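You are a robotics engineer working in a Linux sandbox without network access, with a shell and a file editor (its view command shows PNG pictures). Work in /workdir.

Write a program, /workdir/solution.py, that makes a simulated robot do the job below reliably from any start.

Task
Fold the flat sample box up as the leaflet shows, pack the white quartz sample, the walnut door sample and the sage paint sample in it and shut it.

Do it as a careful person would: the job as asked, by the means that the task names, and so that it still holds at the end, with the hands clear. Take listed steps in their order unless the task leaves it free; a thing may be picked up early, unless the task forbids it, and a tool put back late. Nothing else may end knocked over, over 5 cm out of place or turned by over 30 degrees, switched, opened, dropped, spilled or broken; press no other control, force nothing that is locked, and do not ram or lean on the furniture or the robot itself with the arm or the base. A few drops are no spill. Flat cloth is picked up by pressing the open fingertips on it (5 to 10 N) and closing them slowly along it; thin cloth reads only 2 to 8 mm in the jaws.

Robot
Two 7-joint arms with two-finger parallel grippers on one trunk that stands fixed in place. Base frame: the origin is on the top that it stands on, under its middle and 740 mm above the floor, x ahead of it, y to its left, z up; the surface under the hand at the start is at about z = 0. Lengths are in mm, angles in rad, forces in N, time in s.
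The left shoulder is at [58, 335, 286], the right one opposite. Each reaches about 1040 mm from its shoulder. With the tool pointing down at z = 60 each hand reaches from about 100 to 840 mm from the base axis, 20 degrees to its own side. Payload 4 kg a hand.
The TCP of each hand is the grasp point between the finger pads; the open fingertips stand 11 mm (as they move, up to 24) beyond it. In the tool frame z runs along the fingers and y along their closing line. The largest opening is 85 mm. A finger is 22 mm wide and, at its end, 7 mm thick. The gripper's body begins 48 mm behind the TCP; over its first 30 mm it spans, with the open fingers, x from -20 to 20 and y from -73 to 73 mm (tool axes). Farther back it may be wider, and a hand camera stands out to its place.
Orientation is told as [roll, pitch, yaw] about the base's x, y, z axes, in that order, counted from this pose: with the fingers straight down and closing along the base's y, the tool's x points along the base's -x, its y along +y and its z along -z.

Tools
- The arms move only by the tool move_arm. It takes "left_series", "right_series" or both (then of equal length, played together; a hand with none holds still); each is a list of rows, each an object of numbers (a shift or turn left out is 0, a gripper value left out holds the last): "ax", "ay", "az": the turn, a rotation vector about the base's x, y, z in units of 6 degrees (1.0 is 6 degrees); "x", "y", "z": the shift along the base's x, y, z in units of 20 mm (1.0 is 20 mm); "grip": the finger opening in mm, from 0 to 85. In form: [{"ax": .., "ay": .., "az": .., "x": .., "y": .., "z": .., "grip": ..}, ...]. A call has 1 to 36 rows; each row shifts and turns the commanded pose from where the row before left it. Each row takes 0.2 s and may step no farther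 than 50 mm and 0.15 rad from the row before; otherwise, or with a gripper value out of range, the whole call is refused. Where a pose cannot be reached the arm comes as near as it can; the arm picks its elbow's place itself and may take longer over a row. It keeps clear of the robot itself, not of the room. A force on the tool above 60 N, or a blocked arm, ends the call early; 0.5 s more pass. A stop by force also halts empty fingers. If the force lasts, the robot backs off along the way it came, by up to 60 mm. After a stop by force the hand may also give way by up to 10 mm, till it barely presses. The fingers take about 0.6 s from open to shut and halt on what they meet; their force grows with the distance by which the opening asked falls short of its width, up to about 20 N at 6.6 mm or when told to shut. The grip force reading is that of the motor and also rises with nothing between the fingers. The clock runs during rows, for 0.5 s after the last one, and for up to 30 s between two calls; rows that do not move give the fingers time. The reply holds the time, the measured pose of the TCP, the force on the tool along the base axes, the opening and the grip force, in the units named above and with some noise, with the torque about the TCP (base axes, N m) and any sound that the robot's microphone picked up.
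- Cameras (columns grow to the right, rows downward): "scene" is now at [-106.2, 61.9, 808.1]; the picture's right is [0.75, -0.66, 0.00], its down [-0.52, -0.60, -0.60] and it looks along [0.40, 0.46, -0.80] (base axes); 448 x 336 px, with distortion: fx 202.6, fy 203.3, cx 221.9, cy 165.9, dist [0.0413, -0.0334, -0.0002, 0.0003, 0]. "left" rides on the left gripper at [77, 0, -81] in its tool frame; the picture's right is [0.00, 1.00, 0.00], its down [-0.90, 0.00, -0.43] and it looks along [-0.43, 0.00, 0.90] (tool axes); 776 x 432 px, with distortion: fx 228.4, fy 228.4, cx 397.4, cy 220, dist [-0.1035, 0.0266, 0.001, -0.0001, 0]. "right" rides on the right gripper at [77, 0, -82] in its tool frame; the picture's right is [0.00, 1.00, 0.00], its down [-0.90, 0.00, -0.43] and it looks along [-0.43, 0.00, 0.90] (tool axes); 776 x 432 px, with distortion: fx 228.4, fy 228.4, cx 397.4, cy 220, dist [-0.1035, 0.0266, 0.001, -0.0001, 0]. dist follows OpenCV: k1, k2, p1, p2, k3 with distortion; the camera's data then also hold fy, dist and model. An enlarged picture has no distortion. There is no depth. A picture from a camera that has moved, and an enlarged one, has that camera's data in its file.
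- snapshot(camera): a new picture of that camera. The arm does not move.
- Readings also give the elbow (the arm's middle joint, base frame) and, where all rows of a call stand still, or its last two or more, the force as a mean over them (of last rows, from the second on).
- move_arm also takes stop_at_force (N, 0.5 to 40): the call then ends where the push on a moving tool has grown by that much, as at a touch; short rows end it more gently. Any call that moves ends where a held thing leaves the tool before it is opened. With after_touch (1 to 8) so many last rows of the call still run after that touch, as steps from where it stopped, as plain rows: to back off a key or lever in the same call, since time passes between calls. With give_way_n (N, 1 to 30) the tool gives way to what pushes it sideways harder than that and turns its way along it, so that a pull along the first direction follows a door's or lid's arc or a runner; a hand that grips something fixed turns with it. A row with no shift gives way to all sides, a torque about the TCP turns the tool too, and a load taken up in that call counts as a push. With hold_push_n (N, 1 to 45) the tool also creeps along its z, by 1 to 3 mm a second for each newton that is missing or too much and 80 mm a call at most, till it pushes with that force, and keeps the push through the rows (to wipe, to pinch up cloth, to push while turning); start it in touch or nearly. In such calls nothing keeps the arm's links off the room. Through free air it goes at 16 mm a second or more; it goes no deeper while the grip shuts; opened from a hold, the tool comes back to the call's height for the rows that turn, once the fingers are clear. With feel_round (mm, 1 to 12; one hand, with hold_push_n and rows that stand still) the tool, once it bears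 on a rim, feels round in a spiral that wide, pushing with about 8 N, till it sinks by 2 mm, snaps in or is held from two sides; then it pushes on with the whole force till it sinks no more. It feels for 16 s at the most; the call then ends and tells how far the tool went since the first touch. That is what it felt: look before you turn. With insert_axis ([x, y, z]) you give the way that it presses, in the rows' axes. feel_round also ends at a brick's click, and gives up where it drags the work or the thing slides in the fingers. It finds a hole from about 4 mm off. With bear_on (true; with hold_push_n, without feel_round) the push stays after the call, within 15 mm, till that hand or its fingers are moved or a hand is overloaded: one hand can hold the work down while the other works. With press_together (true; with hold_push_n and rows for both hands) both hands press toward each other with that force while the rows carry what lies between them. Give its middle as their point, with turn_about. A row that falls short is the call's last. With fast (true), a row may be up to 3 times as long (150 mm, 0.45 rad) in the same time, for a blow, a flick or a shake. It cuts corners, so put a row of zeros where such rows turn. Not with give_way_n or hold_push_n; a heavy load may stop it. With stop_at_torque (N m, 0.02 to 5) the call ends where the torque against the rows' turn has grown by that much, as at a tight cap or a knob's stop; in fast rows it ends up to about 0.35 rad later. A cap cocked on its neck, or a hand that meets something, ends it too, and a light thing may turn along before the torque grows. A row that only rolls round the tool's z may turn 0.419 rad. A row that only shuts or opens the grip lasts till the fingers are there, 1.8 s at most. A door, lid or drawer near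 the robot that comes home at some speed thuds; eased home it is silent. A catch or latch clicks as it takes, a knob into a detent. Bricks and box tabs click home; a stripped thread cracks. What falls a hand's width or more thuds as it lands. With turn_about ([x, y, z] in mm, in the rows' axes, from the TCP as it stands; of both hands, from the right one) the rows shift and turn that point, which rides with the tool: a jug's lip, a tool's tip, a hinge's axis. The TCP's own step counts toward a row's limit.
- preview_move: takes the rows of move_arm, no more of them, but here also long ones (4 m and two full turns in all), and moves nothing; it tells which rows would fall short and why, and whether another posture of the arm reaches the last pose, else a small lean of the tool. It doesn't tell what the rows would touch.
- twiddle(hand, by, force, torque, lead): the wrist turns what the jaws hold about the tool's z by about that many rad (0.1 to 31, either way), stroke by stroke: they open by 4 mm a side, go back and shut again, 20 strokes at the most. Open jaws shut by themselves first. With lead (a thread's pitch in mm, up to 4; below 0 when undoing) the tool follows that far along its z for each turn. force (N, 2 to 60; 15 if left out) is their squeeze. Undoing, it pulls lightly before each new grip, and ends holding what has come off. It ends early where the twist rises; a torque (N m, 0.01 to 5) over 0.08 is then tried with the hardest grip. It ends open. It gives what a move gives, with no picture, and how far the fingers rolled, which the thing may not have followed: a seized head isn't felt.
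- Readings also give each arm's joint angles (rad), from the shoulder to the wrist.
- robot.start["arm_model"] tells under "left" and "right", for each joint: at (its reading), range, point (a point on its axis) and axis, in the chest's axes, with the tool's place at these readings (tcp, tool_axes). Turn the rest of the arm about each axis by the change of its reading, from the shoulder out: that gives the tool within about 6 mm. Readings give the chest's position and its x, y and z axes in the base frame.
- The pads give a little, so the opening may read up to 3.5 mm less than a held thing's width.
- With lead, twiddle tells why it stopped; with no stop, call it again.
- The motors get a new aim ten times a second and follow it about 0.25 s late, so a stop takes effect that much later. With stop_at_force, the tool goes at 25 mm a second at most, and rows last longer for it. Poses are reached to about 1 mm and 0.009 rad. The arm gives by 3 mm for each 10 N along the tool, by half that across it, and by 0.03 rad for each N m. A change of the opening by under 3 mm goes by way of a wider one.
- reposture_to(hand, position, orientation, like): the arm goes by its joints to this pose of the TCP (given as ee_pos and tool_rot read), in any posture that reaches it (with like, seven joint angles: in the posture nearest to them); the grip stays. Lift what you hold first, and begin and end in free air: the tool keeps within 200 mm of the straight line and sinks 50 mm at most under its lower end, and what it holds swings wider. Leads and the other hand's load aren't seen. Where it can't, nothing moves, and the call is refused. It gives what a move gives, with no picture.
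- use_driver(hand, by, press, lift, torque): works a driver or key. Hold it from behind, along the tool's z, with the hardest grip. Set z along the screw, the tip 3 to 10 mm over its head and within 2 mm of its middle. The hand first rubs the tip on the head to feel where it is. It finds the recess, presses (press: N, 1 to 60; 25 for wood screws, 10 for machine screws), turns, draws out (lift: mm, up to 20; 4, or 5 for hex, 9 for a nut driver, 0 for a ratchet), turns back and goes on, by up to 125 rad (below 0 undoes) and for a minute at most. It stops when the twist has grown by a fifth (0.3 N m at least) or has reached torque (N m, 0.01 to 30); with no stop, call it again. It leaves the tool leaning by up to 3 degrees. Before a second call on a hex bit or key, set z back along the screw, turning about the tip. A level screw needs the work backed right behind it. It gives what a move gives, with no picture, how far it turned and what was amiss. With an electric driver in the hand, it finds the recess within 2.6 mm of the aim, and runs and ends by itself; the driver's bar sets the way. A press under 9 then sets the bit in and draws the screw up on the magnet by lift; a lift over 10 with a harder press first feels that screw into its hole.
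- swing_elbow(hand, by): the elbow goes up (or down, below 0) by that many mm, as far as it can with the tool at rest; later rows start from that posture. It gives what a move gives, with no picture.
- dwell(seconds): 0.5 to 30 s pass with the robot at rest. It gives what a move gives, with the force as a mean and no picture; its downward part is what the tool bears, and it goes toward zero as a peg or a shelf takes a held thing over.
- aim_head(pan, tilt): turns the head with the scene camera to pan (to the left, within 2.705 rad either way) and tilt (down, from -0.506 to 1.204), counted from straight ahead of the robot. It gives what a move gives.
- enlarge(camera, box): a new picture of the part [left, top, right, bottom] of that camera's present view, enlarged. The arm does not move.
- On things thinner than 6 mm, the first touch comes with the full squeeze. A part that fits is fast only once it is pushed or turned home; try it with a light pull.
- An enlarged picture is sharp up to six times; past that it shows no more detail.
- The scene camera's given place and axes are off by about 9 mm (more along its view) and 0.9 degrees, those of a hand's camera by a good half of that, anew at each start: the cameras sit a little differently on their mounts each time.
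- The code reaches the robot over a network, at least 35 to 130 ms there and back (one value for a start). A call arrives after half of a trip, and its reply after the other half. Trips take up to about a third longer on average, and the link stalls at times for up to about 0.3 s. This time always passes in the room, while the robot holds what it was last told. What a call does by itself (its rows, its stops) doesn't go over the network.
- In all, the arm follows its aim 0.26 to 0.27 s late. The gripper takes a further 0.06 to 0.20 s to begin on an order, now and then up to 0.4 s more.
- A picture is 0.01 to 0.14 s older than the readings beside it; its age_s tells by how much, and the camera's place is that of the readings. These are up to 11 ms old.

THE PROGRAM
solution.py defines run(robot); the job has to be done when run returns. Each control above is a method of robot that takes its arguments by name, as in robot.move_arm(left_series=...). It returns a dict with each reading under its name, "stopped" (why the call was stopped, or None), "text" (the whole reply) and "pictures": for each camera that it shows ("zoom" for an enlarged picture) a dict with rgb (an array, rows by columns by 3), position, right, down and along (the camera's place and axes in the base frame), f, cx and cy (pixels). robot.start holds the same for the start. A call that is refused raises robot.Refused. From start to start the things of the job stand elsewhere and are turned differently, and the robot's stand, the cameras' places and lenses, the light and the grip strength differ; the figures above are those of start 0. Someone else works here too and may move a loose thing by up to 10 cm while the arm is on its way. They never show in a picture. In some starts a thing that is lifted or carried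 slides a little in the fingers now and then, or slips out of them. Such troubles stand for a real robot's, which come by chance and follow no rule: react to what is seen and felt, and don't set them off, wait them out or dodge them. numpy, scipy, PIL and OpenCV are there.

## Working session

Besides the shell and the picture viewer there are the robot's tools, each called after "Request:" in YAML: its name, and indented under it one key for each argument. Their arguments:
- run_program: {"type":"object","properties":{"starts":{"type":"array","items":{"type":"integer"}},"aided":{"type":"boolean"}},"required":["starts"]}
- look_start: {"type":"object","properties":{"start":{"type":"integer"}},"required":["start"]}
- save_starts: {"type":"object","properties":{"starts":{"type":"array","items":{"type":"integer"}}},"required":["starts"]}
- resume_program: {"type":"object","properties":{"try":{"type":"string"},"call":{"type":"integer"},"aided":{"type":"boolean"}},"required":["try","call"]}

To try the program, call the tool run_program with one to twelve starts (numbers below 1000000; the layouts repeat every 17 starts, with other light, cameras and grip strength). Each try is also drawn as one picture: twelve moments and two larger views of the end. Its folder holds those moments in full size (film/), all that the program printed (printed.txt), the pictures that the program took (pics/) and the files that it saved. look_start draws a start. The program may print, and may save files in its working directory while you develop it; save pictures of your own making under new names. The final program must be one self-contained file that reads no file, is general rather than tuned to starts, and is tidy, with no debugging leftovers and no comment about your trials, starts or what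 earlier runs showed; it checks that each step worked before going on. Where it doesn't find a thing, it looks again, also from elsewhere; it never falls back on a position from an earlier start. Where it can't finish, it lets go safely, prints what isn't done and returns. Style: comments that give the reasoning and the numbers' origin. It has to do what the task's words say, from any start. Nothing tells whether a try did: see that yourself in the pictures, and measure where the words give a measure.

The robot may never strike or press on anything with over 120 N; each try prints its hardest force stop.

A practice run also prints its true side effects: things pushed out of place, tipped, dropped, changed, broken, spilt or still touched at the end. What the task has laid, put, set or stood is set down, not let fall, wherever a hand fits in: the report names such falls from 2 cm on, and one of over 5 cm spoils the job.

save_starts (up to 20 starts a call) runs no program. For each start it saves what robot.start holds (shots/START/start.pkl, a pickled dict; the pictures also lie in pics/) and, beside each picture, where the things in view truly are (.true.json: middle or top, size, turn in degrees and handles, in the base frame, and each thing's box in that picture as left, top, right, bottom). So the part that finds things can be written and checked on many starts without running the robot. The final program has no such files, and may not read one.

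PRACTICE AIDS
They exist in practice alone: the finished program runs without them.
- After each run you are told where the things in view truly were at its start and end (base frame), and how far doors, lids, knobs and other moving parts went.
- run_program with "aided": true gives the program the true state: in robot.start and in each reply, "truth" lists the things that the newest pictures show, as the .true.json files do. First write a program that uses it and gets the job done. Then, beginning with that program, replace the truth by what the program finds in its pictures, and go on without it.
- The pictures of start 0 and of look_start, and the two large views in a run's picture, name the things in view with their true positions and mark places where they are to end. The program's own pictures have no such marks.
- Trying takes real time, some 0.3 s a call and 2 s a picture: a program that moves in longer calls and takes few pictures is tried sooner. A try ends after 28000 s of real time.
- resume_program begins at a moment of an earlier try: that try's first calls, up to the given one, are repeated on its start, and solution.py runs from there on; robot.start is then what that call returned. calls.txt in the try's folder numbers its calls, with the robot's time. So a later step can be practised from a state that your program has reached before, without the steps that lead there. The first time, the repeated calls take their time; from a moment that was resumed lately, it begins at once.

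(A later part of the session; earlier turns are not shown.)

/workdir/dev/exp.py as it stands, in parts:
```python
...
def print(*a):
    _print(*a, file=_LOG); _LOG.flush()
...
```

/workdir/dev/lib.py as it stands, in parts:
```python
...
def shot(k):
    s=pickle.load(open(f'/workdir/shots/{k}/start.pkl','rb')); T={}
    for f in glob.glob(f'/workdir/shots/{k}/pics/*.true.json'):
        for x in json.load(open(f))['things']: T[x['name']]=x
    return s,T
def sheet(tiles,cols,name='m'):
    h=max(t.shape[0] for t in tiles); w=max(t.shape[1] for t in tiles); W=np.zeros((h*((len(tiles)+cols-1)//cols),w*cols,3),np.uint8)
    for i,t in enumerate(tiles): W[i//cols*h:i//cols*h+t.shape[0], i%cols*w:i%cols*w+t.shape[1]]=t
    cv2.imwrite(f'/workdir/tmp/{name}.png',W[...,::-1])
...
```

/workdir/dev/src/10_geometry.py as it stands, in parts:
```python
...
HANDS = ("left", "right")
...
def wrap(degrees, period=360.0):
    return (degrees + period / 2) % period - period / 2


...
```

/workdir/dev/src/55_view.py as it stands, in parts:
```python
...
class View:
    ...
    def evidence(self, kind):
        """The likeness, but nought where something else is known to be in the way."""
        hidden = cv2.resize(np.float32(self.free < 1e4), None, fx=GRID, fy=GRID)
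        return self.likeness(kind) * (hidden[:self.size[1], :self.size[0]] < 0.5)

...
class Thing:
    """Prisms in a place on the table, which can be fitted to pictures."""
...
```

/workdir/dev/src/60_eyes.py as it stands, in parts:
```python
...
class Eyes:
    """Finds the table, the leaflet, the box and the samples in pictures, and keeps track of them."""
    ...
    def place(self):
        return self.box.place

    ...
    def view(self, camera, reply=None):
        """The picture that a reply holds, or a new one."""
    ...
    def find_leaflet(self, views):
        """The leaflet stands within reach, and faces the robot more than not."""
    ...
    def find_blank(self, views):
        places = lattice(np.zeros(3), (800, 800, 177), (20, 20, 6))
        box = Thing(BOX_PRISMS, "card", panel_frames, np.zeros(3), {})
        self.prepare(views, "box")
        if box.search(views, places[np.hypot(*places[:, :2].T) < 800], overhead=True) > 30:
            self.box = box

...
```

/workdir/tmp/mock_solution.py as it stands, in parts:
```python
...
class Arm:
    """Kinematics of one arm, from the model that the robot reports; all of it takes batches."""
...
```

```bash
cd /workdir && cat dev/src/10_geometry.py dev/src/20_arm.py dev/src/30_box.py dev/src/50_motion.py
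```

```text
import itertools
import re

import cv2
import numpy as np
from scipy import ndimage, optimize, sparse, spatial
from scipy.sparse import csgraph
from scipy.spatial.transform import Rotation

HANDS = ("left", "right")
OTHER = {"left": "right", "right": "left"}
EX, EY, UP = np.eye(3)
TOOL_DOWN = np.diag([-1.0, 1.0, -1.0])  # the tool's axes where tool_rot reads zero


class Trouble(Exception):
    """A step did not work; the caller may try it again or give up."""


class OutOfReach(Trouble):
    """A step cannot be done with the box where it lies."""


class NoRoute(OutOfReach):
    """An arm cannot get to a posture from where it is."""


class Moved(Trouble):
    """A thing is not where it was when the hand set out for it."""


# --------------------------------------------------------------------------- geometry

def unit(v):
    return v / np.maximum(np.linalg.norm(v, axis=-1, keepdims=True), 1e-9)


def turn(axis, degrees):
    """Rotation matrices about one axis, by one angle or by an array of them."""
    x, y, z = np.asarray(axis, float) / np.linalg.norm(axis)
    cross = np.array([[0, -z, y], [z, 0, -x], [-y, x, 0]])
    angle = np.radians(np.asarray(degrees, float))[..., None, None]
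    return np.eye(3) + np.sin(angle) * cross + (1 - np.cos(angle)) * (cross @ cross)


def rotvec(R):
    return Rotation.from_matrix(R.reshape(-1, 3, 3)).as_rotvec().reshape(R.shape[:-2] + (3,))


def tool_axes(z, y):
    """The tool's rotation with the fingers along z, closing as nearly along y as can be."""
    z = unit(np.asarray(z, float))
    y = unit(y - z * (z @ y))
    return np.column_stack([np.cross(y, z), y, z])


def wrap(degrees, period=360.0):
    return (degrees + period / 2) % period - period / 2


def placed(place):
    """Rotation and shift of a place (x, y, yaw in degrees) on the table."""
    place = np.asarray(place, float)
    return turn(UP, place[..., 2]), place * [1.0, 1.0, 0.0]


class Solids:
    """A set of oriented boxes with rounded edges; a box with two zero sizes is a rod."""

    def __init__(self, items=()):
        self.items = list(items)  # each: middle, axes (columns), half sizes, rounding

    def __add__(self, other):
        return Solids(self.items + other.items)

    def moved(self, R, t):
        return Solids((R @ c + t, R @ A, h, r) for c, A, h, r in self.items)

    def distance(self, points):
        """How far each point is from the nearest solid (zero, less the rounding, inside)."""
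        flat = np.ascontiguousarray(points.reshape(-1, 3).T, np.float32)
        best = np.full(flat.shape[1], 1e4, np.float32)
        for c, A, half, rounding in self.items:
            q = np.abs(np.float32(A.T) @ flat - np.float32(A.T @ c)[:, None])
            q = np.maximum(q - np.float32(half)[:, None], 0)
            np.minimum(best, np.sqrt((q * q).sum(0)) - rounding, out=best)
        return best.reshape(points.shape[:-1])


def solid(middle, half, axes=np.eye(3), rounding=0.0):
    return np.asarray(middle, float), axes, np.asarray(half, float), rounding


def gap_between(a, radii_a, b, radii_b):
    """Smallest gap between sphere sets a (n, s, 3) and b (m, t, 3), as an n by m table."""
    fa, fb = np.float32(a.reshape(-1, 3)), np.float32(np.swapaxes(b, 0, 1))
    own, best = (fa * fa).sum(1), np.full((len(b), len(fa)), 1e4, np.float32)
    for centres, radius in zip(fb, np.float32(radii_b)):
        squared = centres @ (-2 * fa.T) + own + (centres * centres).sum(1)[:, None]
        np.minimum(best, np.sqrt(np.abs(squared)) - radius, out=best)
    return (best.reshape(len(b), len(a), -1) - np.float32(radii_a)).min(2).T


# --------------------------------------------------------------------------- the arms

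TIP = 24.0  # the shut fingertips stand this far beyond the TCP
TIP_HALF = np.array([11.0, 7.0])  # half sizes of the shut pair of fingertips, tool x and y

# Spheres round the hand, measured in pictures of it: x, y when shut, y when open, z, radius
# (tool frame). The first FINGER_SPHERES are the fingers' ends, which are meant to touch things.
HAND_SPHERES = np.array(
    [(0, s * shut, s * wide, z, r) for shut, wide, z, r in
     [(1, 47, 14, 10), (2, 50, 0, 12), (14, 52, -20, 16), (30, 58, -40, 19), (43, 57, -59, 20),
      (24, 52, -78, 22)] for s in (-1, 1)]
    + [(0, 0, 0, -66, 24), (0, 0, 0, -110, 40), (0, 0, 0, -150, 44), (84, 0, 0, -97, 24),
       (54, 0, 0, -100, 22), (-36, 0, 0, -104, 26), (54, 24, 24, -155, 28),
       (54, -24, -24, -155, 28), (0, 0, 0, -200, 42), (0, 0, 0, -255, 44), (0, 0, 0, -309, 52)],
    float)
FINGER_SPHERES = 4
# Spheres along the forearm (wrist to elbow) and the upper arm (elbow to shoulder).
FOREARM = np.array([0.2, 0.4, 0.6, 0.8, 1.0])
UPPER_ARM = np.array([0.17, 0.34, 0.51, 0.68])
HAND_RADII = HAND_SPHERES[:, 4]
LINK_RADII = np.array([44, 44, 46, 50, 62, 54, 52, 52, 54], float)
RADII = np.r_[HAND_RADII, LINK_RADII]

# How far the joints give (mm per N and square mm of lever), measured by pressing on a table, and
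# how far the tool does (mm per N). The robot calls an arm blocked once its joints give by 27 mm.
JOINT_GIVE = np.array([1.13] * 4 + [1.43] * 3) * 1e-6
TOOL_GIVE = np.array([0.15, 0.15, 0.3])
MOST_GIVE = 23.0


def tip_reach(opening):
    """How far the fingertips stand beyond the TCP: they swing on links 57.5 mm long."""
    return np.sqrt(57.5 ** 2 - (np.asarray(opening) / 2 - 5.5) ** 2) - 33.2


def hand_spheres(P, R, opening):
    """Middles of the hand's spheres for TCP poses of any batch shape."""
    share = np.broadcast_to(np.asarray(opening, float) / 85.0, P.shape[:-1])[..., None]
    x, shut, wide, z = HAND_SPHERES[:, :4].T
    shorter = (TIP - tip_reach(85.0 * share)) * (z > -10)
    local = np.stack([x + 0 * share, shut + (wide - shut) * share, z - shorter], -1)
    return P[..., None, :] + local @ np.swapaxes(R, -1, -2)


class Arm:
    """Kinematics of one arm, from the model that the robot reports; all of it takes batches."""

    def __init__(self, start, hand):
        model = start["arm_model"][hand]
        chest = np.array(start["chest position"], float)
        points = np.vstack([model["point"], model["tcp"]]) + chest
        axes, tool = np.array(model["axis"], float), np.array(model["tool_axes"], float).T
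        for i in range(6, -1, -1):  # undo the joints: the arm then points straight up
            back = turn(axes[i], -np.degrees(model["at"][i]))
            points[i + 1:] = points[i] + (points[i + 1:] - points[i]) @ back.T
            axes[i + 1:] = axes[i + 1:] @ back.T
            tool = back @ tool
        self.foot, self.offsets, self.tool = points[0], np.diff(points, axis=0), tool
        self.signs = np.sign(axes.sum(1))  # the joints turn about z and y by turns
        self.limits = np.array(model["range"], float)
        self.shoulder = np.array([points[0, 0], points[0, 1], points[1, 2]])
        self.upper, self.fore, self.hand = np.diff(points[[1, 3, 5, 7], 2])

    def forward(self, q):
        """Points on the joints' axes, these axes, and the TCP's position and rotation."""
        q = np.asarray(q, float) * self.signs
        X, Y, Z = (np.broadcast_to(e, q.shape[:-1] + (3,)) for e in np.eye(3))
        at, points, axes = self.foot + 0 * X, [], []
        for i in range(7):
            c, s = np.cos(q[..., i, None]), np.sin(q[..., i, None])
            points.append(at)
            axes.append((Y if i % 2 else Z) * self.signs[i])
            if i % 2:
                X, Z = c * X - s * Z, s * X + c * Z
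            else:
                X, Y = c * X + s * Y, c * Y - s * X
            at = at + X * self.offsets[i, 0] + Y * self.offsets[i, 1] + Z * self.offsets[i, 2]
        return np.stack(points, -2), np.stack(axes, -2), at, np.stack([X, Y, Z], -1) @ self.tool

    def step(self, q, P, R):
        """One least-motion step toward a pose, which is how the robot picks its elbow's place."""
        points, axes, at, rot = self.forward(q)
        J = np.concatenate([np.cross(axes, at[..., None, :] - points) / 1000, axes], -1)
        twist = 0.5 * np.cross(rot, np.broadcast_to(R, rot.shape), axis=-2).sum(-1)
        error = np.concatenate([(P - at) / 1000, twist], -1)
        gain = np.linalg.solve(np.swapaxes(J, -1, -2) @ J + 2e-5 * np.eye(6), error[..., None])
        return q + np.clip((J @ gain)[..., 0], -0.4, 0.4), np.abs(error).max(-1)

    def follow(self, q, P, R):
        """Joint angles along a finely cut tool path (batch, k, ...), and where it kept to it."""
        path, kept = [], []
        for k in range(P.shape[-2]):
            for _ in range(3):
                q, error = self.step(q, P[..., k, :], R[..., k, :, :])
            path.append(q)
            kept.append(error < 0.004)
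        return np.stack(path, -2), np.stack(kept, -1)

    def elbow(self, P, R, swivel):
        """Wrist, elbow, and the room (mm) left to the limits of the elbow and wrist joints."""
        wrist = P - self.hand * R[..., 2]
        span = np.linalg.norm(wrist - self.shoulder, axis=-1, keepdims=True)
        line = (wrist - self.shoulder) / span
        along = np.minimum((self.upper ** 2 - self.fore ** 2 + span ** 2) / (2 * span), self.upper)
        high = unit(UP - line * line[..., 2:])
        aside = np.cos(swivel) * high + np.sin(swivel) * np.cross(line, high)
        elbow = self.shoulder + along * line + np.sqrt(np.maximum(
            self.upper ** 2 - along ** 2, 0)) * aside
        bend = np.arccos(np.clip((unit(wrist - elbow) * R[..., 2]).sum(-1), -1, 1))
        span = span[..., 0]
        # The folded elbow holds the wrist 243 mm from the shoulder, the straight one 735 mm.
        room = np.minimum(np.minimum(span - 243, 722 - span), (self.limits[5, 1] - bend) * 150)
        return wrist, elbow, room

    def postures(self, P, R, swivel):
        """The two sets of joint angles (wrist flipped or not) for one pose and elbow place."""
        wrist, elbow, _ = self.elbow(P, R, swivel)
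        upper, fore = unit(elbow - self.shoulder), unit(wrist - elbow)
        a1, a2 = np.arctan2(upper[1], upper[0]), np.arccos(upper[2])
        if upper[:2] @ (wrist - self.shoulder)[:2] < 0:  # the upper arm leans back
            a1, a2 = a1 + np.pi, -a2
        F = Rotation.from_euler("ZY", [a1, a2]).as_matrix()
        f = F.T @ fore
        a3, a4 = np.arctan2(f[1], f[0]), np.arccos(np.clip(f[2], -1, 1))
        M = (F @ Rotation.from_euler("ZY", [a3, a4]).as_matrix()).T @ R @ self.tool.T
        a5, a6 = np.arctan2(M[1, 2], M[0, 2]), np.arccos(np.clip(M[2, 2], -1, 1))
        a7 = np.arctan2(M[2, 1], -M[2, 0])
        q = np.array([[a1, a2, a3, a4, a5, a6, a7], [a1, a2, a3, a4, a5 + np.pi, -a6, a7 + np.pi]])
        q = wrap(q * self.signs, 2 * np.pi)
        for _ in range(5):  # takes up the links' small sideways offsets
            q, _ = self.step(q, P, R)
        return q

    def link_spheres(self, wrist, elbow):
        wrist, elbow = wrist[..., None, :], elbow[..., None, :]
        return np.concatenate([wrist + FOREARM[:, None] * (elbow - wrist),
                               elbow + UPPER_ARM[:, None] * (self.shoulder - elbow)], -2)

    def spheres(self, q, opening):
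        points, _, P, R = self.forward(q)
        links = self.link_spheres(points[..., 5, :], points[..., 3, :])
        return np.concatenate([hand_spheres(P, R, opening), links], -2)

    def give(self, q):
        """The matrices that turn a force on the TCP into its shift: of the joints, and in all."""
        points, axes, at, rot = self.forward(q)
        J = np.cross(axes, at - points)
        joints = J.T @ (JOINT_GIVE[:, None] * J)
        return joints, joints + rot @ np.diag(TOOL_GIVE) @ rot.T

    def bearable(self, P):
        """Roughly the most that the arm can press down with there: the shoulder and elbow give."""
        levers = ((P - self.shoulder)[..., :2] ** 2).sum(-1) + 350 ** 2
        return MOST_GIVE / (JOINT_GIVE[0] * levers)

    def joint_room(self, q):
        """Room to the nearest joint limit, as mm at 150 mm from the joint."""
        return 150 * np.minimum(q - self.limits[:, 0], self.limits[:, 1] - q).min(-1)


# --------------------------------------------------------------------------- the box

# The blank, measured in pictures of it. Its frame: origin under the middle of the floor,
# x toward the front wall, z up. The card is 3 mm thick and creases in its middle plane.
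CARD = 3.0
FLOOR_X, FLOOR_Y, WALL = 96.5, 91.5, 50.0
TOP_X, INNER_X, INNER_END = 147.7, 154.4, 201.0
LID_X, FLAP_X, FLAP_END = -147.6, -330.8, -374.0
LID_Y, WING_END = 87.7, 131.5
EAR_X, EAR = 93.0, 57.0
SIDES = {"left": -1, "right": 1}


def make_panels():
    """name: parent, a point of the crease, the way from it to the free edge, the outline."""
    def mirrored(half):
        return half + [(x, -y) for x, y in reversed(half)]

    panels = {
        "floor": (None, (0, 0), (1, 0), mirrored([(-FLOOR_X, FLOOR_Y), (FLOOR_X, FLOOR_Y)])),
        "front wall": ("floor", (FLOOR_X, 0), (1, 0),
                       mirrored([(FLOOR_X, FLOOR_Y), (TOP_X, FLOOR_Y)])),
        "wall top": ("front wall", (TOP_X, 0), (1, 0), mirrored([(TOP_X, 88), (INNER_X, 88)])),
        "inner wall": ("wall top", (INNER_X, 0), (1, 0),
                       mirrored([(INNER_X, 88), (INNER_END, 86)])),
        "back wall": ("floor", (-FLOOR_X, 0), (-1, 0),
                      mirrored([(LID_X, FLOOR_Y), (-FLOOR_X, FLOOR_Y)])),
        "lid": ("back wall", (LID_X, 0), (-1, 0), mirrored([(FLAP_X, LID_Y), (LID_X, LID_Y)])),
        "lid flap": ("lid", (FLAP_X, 0), (-1, 0), mirrored([(FLAP_END, 71), (FLAP_X, 83)])),
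    }
    for side, s in SIDES.items():
        hinge, edge = s * FLOOR_Y, s * (FLOOR_Y + WALL)
        panels[side + " side"] = ("floor", (0, hinge), (0, s), [
            (-EAR_X, hinge), (EAR_X, hinge), (EAR_X, edge), (-EAR_X, edge)])
        for end, e in (("front", 1), ("back", -1)):
            panels[f"{side} {end} ear"] = (side + " side", (e * EAR_X, s * 116), (e, 0), [
                (e * x, s * y) for x, y in [(EAR_X, 94), (EAR_X + EAR, 94), (EAR_X + EAR, 127),
                                            (134, 138), (EAR_X, 139.5)]])
        panels[side + " lid wing"] = ("lid", (-265, s * LID_Y), (0, s), [
            (x, s * y) for x, y in [(-150, LID_Y), (-156, 99), (-170, 112), (-197, 126),
                                    (-222, WING_END), (-307, WING_END), (-324, LID_Y)]])
    return panels


PANELS = make_panels()
PANEL_NUMBER = {name: number for number, name in enumerate(PANELS)}
EARS = [name for name in PANELS if name.endswith("ear")]
WINGS = [side + " lid wing" for side in SIDES]
ROLL = ["front wall", "wall top", "inner wall"]
LID_FLAPS = ["lid flap"] + WINGS
BACK, LID_LENGTH, LID_REACH = -LID_X - FLOOR_X, LID_X - FLAP_X, -FLAP_X - FLOOR_X


def crease(name):
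    """A point of a panel's crease, the way to its free edge and the axis that folds it up."""
    _, point, out, _ = PANELS[name]
    out = np.array([*out, 0.0])
    return np.array([*point, CARD / 2]), out, np.cross(out, UP)


def riding_on(name):
    """The numbers of a panel and of all that hang on it."""
    return [PANEL_NUMBER[name]] + [number for other in PANELS if PANELS[other][0] == name
                                   for number in riding_on(other)]


def outline(name, height=CARD / 2):
    return np.array([(x, y, height) for x, y in PANELS[name][3]], float)


def panel_frames(angles):
    """For each panel the rotation and shift from its flat place to its folded one."""
    frames = {"floor": (np.eye(3), np.zeros(3))}
    for name, (parent, *_) in PANELS.items():
        if parent:
            point, _, axis = crease(name)
            R, t = frames[parent]
            fold = turn(axis, angles.get(name, 0.0))
            frames[name] = (R @ fold, t + R @ (point - fold @ point))
    return frames


def raised_solids(angles, without=()):
    """The panels that stand off the table, in the box's frame."""
    items = []
    for name, (R, t) in panel_frames(angles).items():
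        flat = outline(name)
        if name not in without and (flat @ R.T + t)[:, 2].max() > 6:
            low, high = flat.min(0), flat.max(0)
            items.append(solid(R @ (low + high) / 2 + t, (high - low) / 2, R, CARD / 2))
    return Solids(items)


def standing_walls(angles):
    """The walls by which a hand could take the box."""
    walls = [side + " side" for side in SIDES if angles.get(side + " side", 0) > 70]
    return walls + ["front wall"] * int(angles.get("wall top", 0) > 75)


def box_points(angles, spacing=22.0):
    """Points all along the panels' edges, in the box's frame."""
    points = []
    for name, (R, t) in panel_frames(angles).items():
        corners = outline(name) @ R.T + t
        for a, b in zip(corners, np.roll(corners, -1, 0)):
            count = int(np.linalg.norm(b - a) / spacing) + 1
            points.append(np.linspace(a, b, count, endpoint=False))
    return np.vstack(points)


# --------------------------------------------------------------------------- moving

class Hands:
    """Sends paths of TCP poses to the robot and keeps its newest readings."""

    def __init__(self, robot):
        self.robot, self.reply = robot, robot.start
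        self.arms = {hand: Arm(robot.start, hand) for hand in HANDS}
        self.aim = {hand: self.pose(hand) for hand in HANDS}  # rows count from the last aim
        self.passed = 0  # how many of its poses the last stopped move had passed
        self.grip = {hand: min(self.width(hand), 85.0) for hand in HANDS}

    def pose(self, hand):
        angles = self.reply[hand + "_tool_rot"]
        return (np.array(self.reply[hand + "_ee_pos"], float),
                Rotation.from_euler("xyz", angles).as_matrix() @ TOOL_DOWN)

    def joints(self, hand):
        return np.array(self.reply[hand + "_joint angles"], float)

    def force(self, hand):
        return np.array(self.reply[hand + "_ft_force"], float)

    def give(self, hand):
        return self.arms[hand].give(self.joints(hand))[1]

    def width(self, hand):
        return float(self.reply[hand + "_grip_width"])

    def move(self, hand, P, R=None, opening=None, step=45.0, angle=0.14, **options):
        """Goes through the poses in rows of at most `step` mm; tells why it stopped, if it did."""
        P = np.reshape(P, (-1, 3))
        R = np.broadcast_to(self.aim[hand][1] if R is None else R, (len(P), 3, 3))
        opening = np.broadcast_to(self.grip[hand] if opening is None else opening, len(P))
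        keys = (np.vstack([self.aim[hand][0], P]), np.concatenate([self.aim[hand][1][None], R]))
        numbers = densify(*keys, np.arange(len(P) + 1), step, angle)[2]
        P, R, opening = densify(*keys, np.r_[self.grip[hand], opening], step, angle)
        done = 0
        while done < len(P):
            rows, (at, facing) = [], self.aim[hand]
            for k in range(done, min(done + 36, len(P))):
                values = np.r_[(P[k] - at) / 20, np.degrees(rotvec(R[k] @ facing.T)) / 6]
                rows.append(dict(zip(("x", "y", "z", "ax", "ay", "az"), values.tolist())))
                # The jaws take a step of under 3 mm by way of a wider opening, so gather those.
                change = abs(opening[k] - self.grip[hand])
                if change >= 3.5 or (change > 1.5 and k == len(P) - 1):
                    rows[-1]["grip"] = self.grip[hand] = float(np.clip(opening[k], 0, 85))
                at, facing = P[k], R[k]
            done += len(rows)
            self.reply = self.robot.move_arm(**{hand + "_series": rows}, **options)
            self.aim[hand] = at, facing
            why = self.reply["stopped"] or ("out of reach" in self.reply["text"] and "out of reach")
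            # A stop or a kept push shifts the robot's aim; in free air it is where the hand is.
            astray = (np.linalg.norm(self.force(hand)) < 3
                      and np.linalg.norm(self.pose(hand)[0] - at) > 3)
            if why or astray or "hold_push_n" in options:
                self.aim[hand] = self.pose(hand)
            if why:
                row = re.search(r"in row (\d+)", why)
                at_row = done - len(rows) + (int(row.group(1)) - 1 if row else 0)
                self.passed = int(np.ceil(numbers[min(at_row, len(P) - 1)] - 1e-6)) - 1
                self.grip[hand] = float(opening[min(at_row, len(P) - 1)])
                return why
        return None

    def must_move(self, hand, P, R=None, opening=None, **options):
        why = self.move(hand, P, R, opening, **options)
        if why:
            raise Trouble(f"the {hand} hand was stopped: {why}")

    def glide(self, hand, P, R, opening, **options):
        """A move in which card may come and go between the fingers.

        The robot stops when it does, as if it had dropped something; the path then goes on.
        """
        for _ in range(8):
            why = self.move(hand, P, R, opening, **options)
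            if not why or "left the tool" not in why:
                break
            P, R, opening = P[self.passed:], R[self.passed:], opening[self.passed:]
        return why

    def work(self, hand, P, R, opening, **options):
        why = self.glide(hand, P, R, opening, **options)
        if why:
            raise Trouble(f"the {hand} hand was stopped: {why}")

    def shift(self, hand, by, **options):
        return self.move(hand, self.aim[hand][0] + by, **options)

    def wait(self, hand, rows=2, **options):
        """Rows that stand still: the arm catches up, and the force is read as a mean."""
        return self.move(hand, np.tile(self.aim[hand][0], (rows, 1)), **options)

    def bear_down(self, hand, force, rows, sideways=np.zeros(3), **options):
        """Presses down with up to this force, and sideways with that; tells the force it took.

        The arm gives aslant, and pressing straight down would drag the box along. So the tool
        creeps the way that the arm gives.
        """
        joints, give = self.arms[hand].give(self.joints(hand))
        axis = unit(give @ -UP)
        force = min(force, MOST_GIVE / np.linalg.norm(joints @ UP))
        for push in force * np.array([1, 0.85, 0.7]):
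            to = self.aim[hand][0] + give @ (sideways + self.force(hand) * [1, 1, 0])
            if not self.move(hand, [to] * rows, hold_push_n=float((sideways - push * UP) @ axis),
                             insert_axis=axis.tolist(), **options):
                break
        return self.force(hand)[2]

    def set_grip(self, hand, opening):
        self.grip[hand] = float(opening)
        self.reply = self.robot.move_arm(**{hand + "_series": [{"grip": float(opening)}]})

    def reposture(self, hand, q):
        _, _, P, R = self.arms[hand].forward(q)
        angles = Rotation.from_matrix(R @ TOOL_DOWN).as_euler("xyz")
        try:
            self.reply = self.robot.reposture_to(hand=hand, position=P.tolist(),
                                                 orientation=angles.tolist(), like=q.tolist())
        except self.robot.Refused as refusal:
            raise Trouble(f"the {hand} arm refused a posture: {refusal}")
        self.aim[hand] = self.pose(hand)
        if self.reply["stopped"]:
            raise Trouble(f"the {hand} arm was stopped: {self.reply['stopped']}")

    def travel(self, hand, goal, around, rng, opening=None, load=0.0):
        """Takes an arm through free air to the posture `goal`; False if there is no route.

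        What it holds reaches no farther than `load` from the TCP.
        """
        arm = self.arms[hand]
        widths = {self.grip[hand], self.grip[hand] if opening is None else opening}

        def room_of(q):
            rooms = [posture_room(arm, q, width, around) for width in widths]
            if load:
                at = arm.forward(q)[2]
                rooms.append(np.minimum(around.distance(at), at[..., 2]) - load)
            return np.min(rooms, axis=0)

        start = self.joints(hand)
        route = find_route(arm, start, goal, room_of, rng)
        if route is None:
            return False
        line = np.vstack([joint_line(a, b, 0.06)[1:] for a, b in zip(route, route[1:])])
        _, _, P, R = arm.forward(line)
        # Rows are three times as quick as reposture_to, but the elbow then goes its own way.
        drifted, kept = arm.follow(start, P, R)
        rest = joint_line(drifted[-1], goal)
        least = min(MARGIN + 4, room_of(np.array([start, goal])).min() - 3)
        if (kept.all() and np.abs(goal - drifted[-1]).max() < 0.8
                and room_of(np.vstack([drifted, rest])).min() > least):
            keys = row_indices(P, R)
            self.must_move(hand, P[keys], R[keys], opening, step=49.0, angle=0.148)
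            if np.abs(self.joints(hand) - goal).max() > 0.05:
                self.reposture(hand, goal)
        else:
            if opening is not None and abs(opening - self.grip[hand]) > 1:
                self.set_grip(hand, opening)
            for a, b in zip(route, route[1:]):
                # In short pieces, so that it has no cause to pick a path of its own.
                _, _, P, _ = arm.forward(joint_line(a, b))
                pieces = int(np.linalg.norm(np.diff(P, axis=0), axis=1).sum() / 250) + 1
                for q in np.linspace(a, b, pieces + 1)[1:]:
                    self.reposture(hand, q)
        return True


def row_indices(P, R):
    """Thins a finely cut path out to the poses that one row each can reach."""
    keys, last = [0], 0
    for k in range(1, len(P) - 1):
        turned = np.linalg.norm(rotvec(R[k + 1] @ R[last].T))
        if np.linalg.norm(P[k + 1] - P[last]) > 48 or turned > 0.145:
            keys.append(k)
            last = k
    return keys + [len(P) - 1]
```

```bash
cd /workdir && cat dev/src/40_plan.py dev/lib.py dev/t_first.py dev/aided.py dev/run1.py
```

```text
# --------------------------------------------------------------------------- planning

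SWIVELS = (0.0, -0.45, 0.45)  # elbow places that are tried, in rad from its highest
MARGIN = 8.0  # least room (mm) between the spheres and the furniture
JOINT_MARGIN = 13.0  # least room to a joint's limit along a stroke, as mm at 150 mm from the joint
ARM_GAP = 14.0  # least room between the two arms
HOLD_FORCE = 40.0  # N with which one hand holds the box down, if its arm can bear that
FAIR_SCORE = 30.0  # below this score of a step, the hands lean far or have little room

# The robot's own fixed parts: the arms' columns, the head's foot, its bracket, pole and head.
ROBOT_BODY = Solids([
    solid((60, 330, 145), (0, 0, 145), rounding=52),
    solid((60, -330, 145), (0, 0, 145), rounding=52),
    solid((0, 0, 30), (0, 0, 30), rounding=50),
    solid((-9, 0, 105), (76, 20, 15), rounding=10),
    solid((-79, 0, 452), (0, 0, 357), turn(EY, -13.1), 34),
    solid((-150, 0, 790), (0, 0, 0), rounding=150)])


def on_places(points, places):
    """Points of the box's frame in the room, for any batch of places."""
    R, t = placed(places)
    return points @ np.swapaxes(R, -1, -2) + t[..., None, :]


class Room:
    """What stands still: the furniture, the robot's body, and the table's free edges."""

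    def __init__(self, furniture, edges):
        self.furniture, self.solids = furniture, furniture + ROBOT_BODY
        self.edges = np.array(edges, float)  # each: outward normal (x, y), distance from the origin

    def on_table(self, points):
        return (self.edges[:, 2] - points[..., :2] @ self.edges[:, :2].T).min(-1)

    def box_gap(self, points, places):
        """Room between the box and all this. Flat card passes under the robot's feet."""
        high = points[points[:, 2] > 6]
        gap = self.furniture.distance(on_places(points, places)).min(-1)
        return np.minimum(gap, ROBOT_BODY.distance(on_places(high, places)).min(-1, initial=1e3))


def densify(P, R, opening, step, angle=0.13):
    """Cuts a path of poses into steps of at most `step` mm and `angle` rad, without the first."""
    opening = np.broadcast_to(np.asarray(opening, float), len(P))
    parts = [[], [], []]
    for k in range(1, len(P)):
        swing = rotvec(R[k] @ R[k - 1].T)
        count = int(np.ceil(max(np.linalg.norm(P[k] - P[k - 1]) / step,
                                np.linalg.norm(swing) / angle, 1)))
        t = np.arange(1, count + 1) / count
        parts[0].append(P[k - 1] + t[:, None] * (P[k] - P[k - 1]))
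        parts[1].append(Rotation.from_rotvec(t[:, None] * swing).as_matrix() @ R[k - 1])
        parts[2].append(opening[k - 1] + t * (opening[k] - opening[k - 1]))
    return [np.concatenate(part) for part in parts]


class Ways:
    """The ways in which a hand could make one stroke: its key poses, in the frame of the work.

    `make(*choice)` gives the poses and openings for each of `choices`, (cost, choice) pairs.
    Ways in which the hand would meet the table or `beside` are left out at once.
    """

    def __init__(self, make, choices, beside=Solids(), room=3.0):
        choices, self.beside = list(choices), beside
        P, R, opening = (np.array(a, float) for a in zip(*(make(*c) for _, c in choices)))
        balls = hand_spheres(P, R, opening)
        free = np.minimum(beside.distance(balls), balls[..., 2]) - HAND_RADII
        keep = np.flatnonzero(free[..., FINGER_SPHERES:].min((1, 2)) > room)
        self.P, self.R, self.opening, self.balls = P[keep], R[keep], opening[keep], balls[keep]
        self.tips = self.P + TIP * self.R[..., 2]
        self.cost = np.array([choices[i][0] for i in keep], float)
        self.choices = [choices[i][1] for i in keep]

    def rate(self, arm, place, room, raised, margin):
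        """The ways open to an arm, best first: their numbers, swivels, scores and spheres."""
        R, t = placed(place)
        P, rot = self.P @ R.T + t, R @ self.R
        span = np.linalg.norm(P - arm.hand * rot[..., 2] - arm.shoulder, axis=-1)
        index = np.flatnonzero(((span > 243 + margin) & (span < 722 - margin)).all(1))
        balls = self.balls[index] @ R.T + t
        free = (room.distance(balls) - HAND_RADII).min((1, 2), initial=1e3)
        index, balls, free = (a[free > margin] for a in (index, balls, free))
        found = []
        for swivel in SWIVELS:
            wrist, elbow, spare = arm.elbow(P[index], rot[index], swivel)
            links = arm.link_spheres(wrist, elbow)
            clear = np.minimum((room + raised).distance(links), links[..., 2]) - LINK_RADII
            least = np.minimum(free, np.minimum(clear.min(2), spare).min(1, initial=1e3))
            score = np.minimum(least, 30) - self.cost[index] - 8 * abs(swivel)
            found.append([a[least > margin] for a in (
                index, np.full(len(index), swivel), score, np.concatenate([balls, links], -2))])
        found = [np.concatenate(a) for a in zip(*found)]
        order = np.argsort(-found[2], kind="stable")
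        return [a[order] for a in found]

    def path(self, index, place):
        R, t = placed(place)
        return self.P[index] @ R.T + t, R @ self.R[index], self.opening[index]


class Step:
    """One piece of work: what the working hand does, and where the other may hold the box down."""

    def __init__(self, work, hold, stages, footing, shove=None, workers=HANDS):
        self.work, self.hold, self.workers = work, hold, workers
        self.raised = raised_solids(stages[0])  # standing panels, which the arms have to pass
        self.points = np.vstack([box_points(angles, 40.0) for angles in stages])
        self.footing = footing  # points that have to be over the table
        self.shove = shove  # the force (box's frame) that the work puts on the box, if it matters

    def rate_work(self, arms, worker, place, room, margin):
        return self.work.rate(arms[worker], place, room, self.raised.moved(*placed(place)), margin)

    def spare_hold(self, arm, place, ways, holds):
        """By how much (N) friction outdoes the shove, for these ways and holds.

        The table and the holding fingers each hold 0.4 of the push; less off the shove's line,
        since the box then turns.
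        """
        size = np.linalg.norm(self.shove)
        across = np.cross(UP, self.shove / size)
        offset = np.abs(self.work.tips[ways, 1, None] - self.hold.tips[holds, -1]) @ np.abs(across)
        push = np.minimum(arm.bearable(on_places(self.hold.P[holds, -1], place)), HOLD_FORCE)
        return 0.8 * push / (1 + offset / 110) - size

    def pairs(self, arms, place, room, margin=MARGIN, most=10):
        """Who does what and how, best first: (score, worker, way, swivel, hold, swivel)."""
        raised = self.raised.moved(*placed(place))
        found = []
        for worker in self.workers:
            ways, swivels, scores, balls = self.rate_work(arms, worker, place, room, margin)
            if not len(ways):
                continue
            if self.hold is None:
                found += [(s + 55, worker, w, v, None, None)
                          for w, v, s in zip(ways, swivels, scores)]
                continue
            holds = self.hold.rate(arms[OTHER[worker]], place, room, raised, margin)
            if not len(holds[0]):
                continue
            # A spread of each hand's ways is compared, to keep the table of gaps small.
            mine, theirs = spread(len(ways), most), spread(len(holds[0]), 6 * most)
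            swept = balls[mine].reshape(len(mine), -1, 3)
            gaps = gap_between(swept, np.tile(RADII, balls.shape[1]), holds[3][theirs, -1], RADII)
            total = scores[mine, None] + holds[2][theirs] + 0.5 * np.minimum(gaps, 50)
            fits = gaps > ARM_GAP + margin - MARGIN
            if self.shove is not None:
                spare = self.spare_hold(arms[OTHER[worker]], place, ways[mine], holds[0][theirs])
                total, fits = total - 2 * np.clip(10 - spare, 0, None), fits & (spare > 1)
            for i, j in zip(*np.nonzero(fits)):
                found.append((total[i, j], worker, ways[mine[i]], swivels[mine[i]],
                              holds[0][theirs[j]], holds[1][theirs[j]]))
        return sorted(found, key=lambda pair: -pair[0])

    def score(self, arms, place, room, margin=MARGIN, most=10):
        """How well the step can be done with the box in this place; None if not at all."""
        if (room.box_gap(self.points, place) < margin - 4
                or room.on_table(on_places(self.footing, place)).min() < margin):
            return None
        pairs = self.pairs(arms, place, room.solids, margin, most)
        return pairs[0][0] if pairs else None


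def spread(count, most):
    """At most `most` indices below `count`, thickest near the start."""
    if count <= most:
        return np.arange(count)
    t = np.arange(most)
    return t + ((count - most) * (t / (most - 1)) ** 2).astype(int)


def posture_room(arm, q, opening, around, working=False):
    """Least room (mm) of postures to the table, `around`, the joints' ends and the arm itself."""
    balls = arm.spheres(q, opening)
    height = balls[..., 2].copy()
    if working:
        height[..., :len(HAND_RADII)] = 1e3  # the hand's own height is part of the stroke
    free = np.minimum(around.distance(balls), height) - RADII
    hand, upper = balls[..., :len(HAND_RADII) - 2, None, :], balls[..., None, -len(UPPER_ARM):, :]
    own = np.linalg.norm(hand - upper, axis=-1) - HAND_RADII[:-2, None] - RADII[-len(UPPER_ARM):]
    return np.minimum(np.minimum(free.min(-1), own.min((-1, -2))), arm.joint_room(q))


def arm_solids(arm, q, opening):
    """An arm at rest as an obstacle to the other one."""
    return Solids(solid(c, (0, 0, 0), rounding=r + ARM_GAP - MARGIN)
                  for c, r in zip(arm.spheres(q, opening), RADII))


def joint_line(a, b, step=0.05):
    return np.linspace(a, b, int(np.abs(b - a).max() / step) + 2)


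def find_route(arm, start, goal, room_of, rng):
    """Joint waypoints round everything that room_of sees, or None: two trees grown to meet."""
    ends = room_of(np.array([start, goal])) - 1.5

    def free(a, b):
        # Away from its ends a route keeps twice the usual room, since it is driven fast.
        line = joint_line(a, b)
        gone = np.stack([np.abs(line - q).max(1) for q in (start, goal)], 1)
        return (room_of(line) > np.minimum(ends + 40 * gone, 2 * MARGIN).min(1)).all()

    def raised(q, by):
        _, _, P, R = arm.forward(q)
        P = P + np.linspace(0, by, 8)[:, None] * UP
        return arm.follow(q, P, np.broadcast_to(R, (8, 3, 3)))[0][-1]

    if free(start, goal):
        return [start, goal]
    trees = [[(start, None)], [(goal, None)]]
    for tree in trees:  # straight up is nearly always the way out
        for by in (70, 70, 80, 80):
            higher = raised(tree[-1][0], by)
            if free(tree[-1][0], higher):
                tree.append((higher, len(tree) - 1))

    def branch(tree, i):
        return [] if i is None else branch(tree, tree[i][1]) + [tree[i][0]]

    def meeting():
        for i, j in sorted(itertools.product(*(range(len(t)) for t in trees)), key=sum):
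            yield i, j
        for n in range(900):
            side = n % 2
            aim = start + rng.random() * (goal - start) + rng.normal(0, 0.3 + n / 600, 7)
            near = int(np.argmin([np.abs(q - aim).max() for q, _ in trees[side]]))
            base = trees[side][near][0]
            new = base + (aim - base) * min(1, 0.5 / np.abs(aim - base).max())
            if free(base, new):
                trees[side].append((new, near))
                other = int(np.argmin([np.abs(q - new).max() for q, _ in trees[1 - side]]))
                yield (other, len(trees[1]) - 1) if side else (len(trees[0]) - 1, other)

    for i, j in meeting():
        if free(trees[0][i][0], trees[1][j][0]):
            route = branch(trees[0], i) + branch(trees[1], j)[::-1]
            short = [0]
            while short[-1] < len(route) - 1:
                short.append(next(k for k in range(len(route) - 1, short[-1], -1)
                                  if k == short[-1] + 1 or free(route[short[-1]], route[k])))
            return [route[k] for k in short]
    return None


class Slides:
    """All the places to which the box can be slid from where it lies, and the easiest ways."""

    CELL, TURN = 20.0, 7.5
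    ARM = 3.5  # mm of travel that count as much as a degree of turn
    FLOOR = np.array([(x, y, 0) for x in (-60, 60) for y in (-60, 60)], float)

    def __init__(self, room, arms, angles, place, samples):
        self.room, self.arms, self.samples = room, arms, samples
        self.points = box_points(angles, 36.0)
        self.grips = np.array([crease(wall)[0] for wall in standing_walls(angles)]).reshape(-1, 3)
        count = self.count = np.array([61, 61, round(360 / self.TURN)])
        origin = (30, 30, 0)
        cells = np.stack(np.indices(count), -1) - origin
        self.places = (place + cells * [self.CELL, self.CELL, self.TURN]).reshape(-1, 3)
        self.start = np.ravel_multi_index(origin, count)
        middles = self.places * [1, 1, 0]
        maybe = np.flatnonzero((room.on_table(middles) > 60)
                               & (room.furniture.distance(middles) > FLOOR_Y))
        self.gaps, self.tolls = np.full(len(self.places), -99.0), np.ones(len(self.places))
        for part in np.array_split(maybe, len(maybe) // 4000 + 1):
            self.gaps[part] = self.gap(self.places[part])
            self.tolls[part] = self.toll(self.places[part], self.gaps[part])
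        self.least = min(4.0, self.gaps[self.start] - 1.5)  # it may begin nearly touching something
        number, rows, columns, costs = np.arange(len(self.gaps)).reshape(count), [], [], []
        for move in itertools.product((-1, 0, 1), repeat=3):
            if move > (0, 0, 0):
                inner = (slice(1, -1), slice(1, -1))
                a, b = number[inner].ravel(), np.roll(number, move, (0, 1, 2))[inner].ravel()
                free = np.minimum(self.gaps[a], self.gaps[b]) > self.least
                length = np.linalg.norm(np.multiply(move, [self.CELL, self.CELL, self.TURN * self.ARM]))
                rows.append(a[free])
                columns.append(b[free])
                costs.append(length * (self.tolls[a[free]] + self.tolls[b[free]]) / 2)
        graph = sparse.csr_matrix((np.concatenate(costs), (np.concatenate(rows), np.concatenate(columns))),
                                  shape=(len(self.gaps),) * 2)
        self.costs, self.before = csgraph.dijkstra(graph, False, self.start, True)

    def toll(self, places, gaps):
        """The cost of a mm of way: more where room is scarce, where a sample lies, and where no
        hand could stand upright over a wall to hold it."""
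        grips = on_places(self.grips, places)
        clear = np.min([self.room.solids.distance(grips + z * UP) - 55 for z in (130, 300)], 0)
        spans = np.array([np.linalg.norm((grips - arm.shoulder)[..., :2], axis=-1)
                          for arm in self.arms.values()])
        ease = np.minimum(np.minimum(spans - 260, 690 - spans).max(0), clear).max(-1, initial=-200)
        met = self.samples.distance(on_places(self.points * [1, 1, 0], places)).min(-1) < 22
        return (1 + np.clip(30 - gaps, 0, None) ** 2 / 60 + 40 * (gaps < 4) + 1.5 * met
                + np.clip(-ease / 15, 0, None) ** 2)

    def gap(self, places):
        footing = self.room.on_table(on_places(self.FLOOR, places)).min(-1)
        return np.minimum(self.room.box_gap(self.points, places), footing)

    def line(self, a, b):
        size = np.linalg.norm((b - a) * [1, 1, self.ARM])
        return np.linspace(a, b, int(size / 15) + 2)

    def path(self, index):
        """The way to a place, straightened where that costs no more, and finely cut."""
        def no_worse(i, j):
            line = self.line(places[i], places[j])
            gaps = self.gap(line)
            return (gaps.min() > min(self.gaps[cells[i:j + 1]].min() - 2, 22)
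                    and self.toll(line, gaps).mean() < self.tolls[cells[i:j + 1]].mean() * 1.2 + 0.5)

        cells = [index]
        while cells[0] != self.start:
            cells.insert(0, self.before[cells[0]])
        places = self.places[cells]
        places[:, 2] = np.degrees(np.unwrap(np.radians(places[:, 2])))
        path, i = [places[:1]], 0
        while i < len(cells) - 1:
            j = next(j for j in range(len(cells) - 1, i, -1) if j == i + 1 or no_worse(i, j))
            path.append(self.line(places[i], places[j])[1:])
            i = j
        return np.vstack(path)

    def best_for(self, steps, shunned, rng):
        """Places that suit the first step and as many after it as can be, the best ones first.

        Places are drawn by lot until some dozens suit; from the best of these it climbs on.
        """
        worth = {}

        def rate(index):
            if index not in worth:
                place, scores = self.places[index], []
                for step in steps if allowed[index] else ():
                    score = step.score(self.arms, place, self.room, 2 * MARGIN, 6)
                    if score is None or scores and score < FAIR_SCORE:
                        break
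                    scores.append(score)
                worth[index] = (7 * len(scores) + min(scores) + np.mean(scores) / 2
                                - self.costs[index] / 60 if scores else -np.inf)
            return worth[index]

        def near(place):
            apart = np.abs(self.places - place)
            return (apart[:, :2].max(1) < 50) & (np.abs(wrap(apart[:, 2])) < 20)

        allowed = np.isfinite(self.costs) & (self.gaps > 14)
        for place in shunned:
            allowed &= ~near(place)
        lots = np.flatnonzero(allowed)
        lots = lots[np.argsort(rng.random(len(lots)) * (self.costs[lots] + 600))]
        suited = list(itertools.islice((i for i in lots[:3000] if rate(i) > -np.inf), 70))
        steps_round = np.vstack([np.eye(3, dtype=int), -np.eye(3, dtype=int)])
        for best in sorted(suited, key=rate)[-3:]:
            for stride in (2, 2, 2, 1, 1):
                cells = np.unravel_index(best, self.count) + stride * steps_round
                best = max([best, *np.ravel_multi_index(cells.T, self.count, ("clip", "clip", "wrap"))],
                           key=rate)
        for index in sorted(worth, key=rate, reverse=True):
            if allowed[index] and rate(index) > -np.inf:
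                allowed &= ~near(self.places[index])
                yield index
import os; os.environ['OMP_NUM_THREADS']=os.environ['OPENBLAS_NUM_THREADS']='1'
import glob, json, pickle, sys, time
G={}; exec(compile(''.join(open(f).read() for f in sorted(glob.glob('/workdir/dev/src/*.py')))+open('/workdir/dev/truthroom.py').read(),'all.py','exec'),G); globals().update(G)
np.set_printoptions(suppress=True, precision=1, linewidth=200)
SHOTS=sorted(int(k.split('/')[-2]) for k in glob.glob('/workdir/shots/*/'))
def shot(k):
    s=pickle.load(open(f'/workdir/shots/{k}/start.pkl','rb')); T={}
    for f in glob.glob(f'/workdir/shots/{k}/pics/*.true.json'):
        for x in json.load(open(f))['things']: T[x['name']]=x
    return s,T
def sheet(tiles,cols,name='m'):
    h=max(t.shape[0] for t in tiles); w=max(t.shape[1] for t in tiles); W=np.zeros((h*((len(tiles)+cols-1)//cols),w*cols,3),np.uint8)
    for i,t in enumerate(tiles): W[i//cols*h:i//cols*h+t.shape[0], i%cols*w:i%cols*w+t.shape[1]]=t
    cv2.imwrite(f'/workdir/tmp/{name}.png',W[...,::-1])
def dots(im,view,P,c,s=1,r=0):
    for u,v in view.project(np.array(P,float).reshape(-1,3)): cv2.circle(im,(int(round((u+.5)*s-.5)),int(round((v+.5)*s-.5))),r,c,-1)
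from lib import *
class H: pass
def eyes(s):
    h=H(); h.arms={x:Arm(s,x) for x in HANDS}; h.reply=s; return Eyes(h)
tiles=[]
for k in list(map(int,sys.argv[1:])) or SHOTS:
    s,T=shot(k); e=eyes(s); t0=time.time()
    sc=e.view('scene',s); e.find_leaflet([sc]); e.find_blank([sc])
    if not (e.leaflet and e.box): print(k,'missing',e.leaflet,e.box); continue
    e.find_room([sc],0); V=[sc]+[e.view(c,s) for c in HANDS]; e.find_room(V,0)
    def err(p,x,d=0,per=360): return np.r_[p[:2]-x['centre'][:2],wrap(p[2]-x['yaw']-d,per)].round().astype(int)
    out=[]
    for n in BERTHS:
        a,b=e.find_sample(n,V[1:]); out.append(f"{n[:2]} {a:.2f}/{b:.2f} {err(e.samples[n],T[n],0,180) if n in e.samples else None}")
    E=e.room.edges
    print(k,err(e.leaflet.place,T['sample box leaflet']),err(e.place,T['flat sample box'],-90),f'{np.degrees(np.arctan2(E[3,1],E[3,0])):.1f}',E[:,2].astype(int),*out,f'{time.time()-t0:.0f}s',flush=True)

# ---- dev only
import time
np.set_printoptions(suppress=True, precision=1, linewidth=200)
LOG = open('log.txt', 'w')
def log(*a):
    print(*a, file=LOG); LOG.flush()
I = lambda v: ','.join(f'{int(round(x))}' for x in v)
SHORT = lambda n: ''.join(w[0] for w in n.replace('lid flap','f l a p').split()) if ' ' in n else n
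TRUTH = {}
def take_truth(r):
    for t in r.get('truth') or []: TRUTH[t['name'].replace('flat sample box ', '')] = t
def true_place():
    b = TRUTH['flat sample box']; return np.array([*b['centre'][:2], b['yaw']-90.])
def true_angles():
    return {n: t['now'] for n, t in TRUTH.items() if 'now' in t}
QUIET = set(); LAST = {}
def changed():
    now = {SHORT(n) if n != 'lid' else n: f'{a:.0f}' for n, a in sorted(true_angles().items())}
    now['box'] = f"{true_place()}t{TRUTH['flat sample box']['tilt']}"
    out = ' '.join(f'{n}={a}' for n, a in now.items() if LAST.get(n, '0') != a and (a != '-0' or n in LAST and LAST[n] not in ('0', '-0'))); LAST.update(now); return out
def note(self, tag, hand, picture=False):
    if tag in QUIET: return
    h = self.hands
    if picture and PICS: take_truth(h.robot.snapshot(camera=OTHER[hand]))
    take_truth(h.reply); R, t = placed(self.seen.place); P, rot = h.pose(hand)
    extra = [l[:110] for l in h.reply['text'].split('\n') if 'allow a turn' not in l and not any(l.startswith(k) for k in ('time_s','left_','right_','chest','head','hardest','stops')) and 'as much as was asked' not in l]
    b = TRUTH.get('flat sample box')
    log(f"{h.reply['time_s']:5.0f} {tag} {hand[0]} tip={I(R.T@(P+tip_reach(h.width(hand))*rot[:,2]-t))} e={I(R.T@(P-h.aim[hand][0]))} F={I(R.T@h.force(hand))} w={h.width(hand):.0f} oF={I(R.T@h.force(OTHER[hand]))} {extra or ''}",
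        changed())
Job.note = note
Job.trace = lambda self, *a: log('  ', *[np.round(x) if isinstance(x,(float,np.ndarray)) else x for x in a])
PICS = True
class TrueEyes:
    def __init__(s, hands):
        s.hands = hands
        if START is not None: take_truth({'truth': KNOWN[START % 17]})
        take_truth(hands.robot.start)
        if 'sample box leaflet' not in TRUTH: take_truth(hands.robot.snapshot(camera='scene'))
        s.room, s.wall_n, s.wall_d = truth_room(TRUTH); s.update()
    def update(s):
        take_truth(s.hands.reply); s.place = true_place(); s.angles = true_angles()
        s.samples = {n: np.array([*t['centre'][:2], t['yaw']]) for n, t in TRUTH.items() if n.endswith(' sample')}
    def look(s, hand):
        r = s.hands.robot.snapshot(camera=hand); take_truth(r); s.hands.reply = r if hand+'_ee_pos' in r else s.hands.reply; s.update()
    def sample_solids(s, but=None):
        return Solids(sample_solid(v) for n, v in s.samples.items() if n != but)
Eyes = TrueEyes
ROUTINE = ('time_s','left_','right_','chest','head pan','hardest','stops')
def listen(robot):
    inner = robot.move_arm
    def move_arm(**k):
        r = inner(**k)
        for l in r['text'].split('\n'):
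            if l.strip() and not l.startswith(ROUTINE) and not any(w in l for w in ('allow a turn', 'as much as was asked', 'stopped in row')):
                log('      HEARD', f"{r['time_s']:.0f}", l[:160])
        return r
    robot.move_arm = move_arm

QUIET = {"let go", "released"}; PICS = False
FIRST = 0; LAST_STEP = 99
def run(robot):
    listen(robot); job = Job(robot)
    setup(job)
    for index in range(FIRST, min(len(STEPS), LAST_STEP + 1)):
        shunned = []
        for attempt in range(3):
            log('==', index, *STEPS[index])
            try:
                job.do(index, shunned); break
            except Trouble as t:
                log('TROUBLE', t); job.note('trouble', 'left'); job.note('trouble', 'right')
                shunned += [job.seen.place.copy()] * isinstance(t, OutOfReach)
                if STEPS[index][0] == 'shut': break
                job.back_off(); job.seen.look('left'); job.seen.look('right')
        else:
            break
        if STEPS[index][0] == 'roll' and job.seen.angles['front wall'] < 80: break
    robot.dwell(seconds=5); take_truth(robot.snapshot(camera='right')); take_truth(robot.snapshot(camera='left')); log(changed())
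def setup(job): pass
def resumed(job, **defaults):
    for h in HANDS:
        if job.hands.force(h)[2] > 8: job.holder = h; job.let_go()
    job.seen.look('left'); job.seen.look('right')
    for n, a in defaults.items(): TRUTH.setdefault(n.replace('_', ' '), {'now': a})
    job.seen.update(); log({SHORT(k): round(v) for k, v in job.seen.angles.items()})
def steps(job, indices):
    for index in indices:
        log('==', index, *STEPS[index])
        try:
            job.do(index, [])
        except Trouble as t:
            log('TROUBLE', t); job.note('trouble', 'left'); job.note('trouble', 'right')
            return False
    return True
def finish(robot):
    robot.dwell(seconds=5); take_truth(robot.snapshot(camera='right')); take_truth(robot.snapshot(camera='left')); log('END', changed())
```

```bash
cd /workdir/dev && cat > t_dbg.py <<'EOF'
from lib import *
class H: pass
def eyes(s):
    h=H(); h.arms={x:Arm(s,x) for x in HANDS}; h.reply=s; return Eyes(h)
orig=Thing.search
def search(self,*a,**k):
    r=orig(self,*a,**k); LASTS.append((r,self.place.copy())); return r
Thing.search=search
tiles=[]
for k in list(map(int,sys.argv[1:])):
    LASTS=[]
    s,T=shot(k); e=eyes(s)
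    sc=e.view('scene',s); e.find_leaflet([sc]); ev1=sc.evidence('paper'); e.find_blank([sc]); ev2=sc.evidence('card')
    def err(p,x,d=0,per=360): return np.r_[p[:2]-x['centre'][:2],wrap(p[2]-x['yaw']-d,per)].round().astype(int)
    print(k,LASTS[0][0].round(),err(LASTS[0][1],T['sample box leaflet']),LASTS[1][0].round(),err(LASTS[1][1],T['flat sample box'],-90),e.greys)
    tiles+=[s['pictures']['scene']['rgb']]+[np.uint8(np.repeat((ev[...,None]+1)*127,3,2)) for ev in (ev1,ev2)]
sheet(tiles,3)
EOF
python3 t_dbg.py 1 2 5 7 11
```

```text
1 63.0 [ 6 -7  0] 27.0 [-1 -6  1] {'scene': array([-0.1, -0.1,  4.9], dtype=float32)}
2 17.0 [-258  455 -164] 29.0 [-26   1   2] {'scene': array([ 0.1, -0. ,  5.1], dtype=float32)}
5 21.0 [-284  376 -180] 30.0 [ 4 12  1] {'scene': array([ 0.1, -0. ,  5.1], dtype=float32)}
7 17.0 [277  78  -2] 36.0 [7 6 1] {'scene': array([ 0.1, -0. ,  5. ], dtype=float32)}
11 14.0 [ -3 -36 -12] 28.0 [-6 -7  0] {'scene': array([ 0.1, -0. ,  5.2], dtype=float32)}
```

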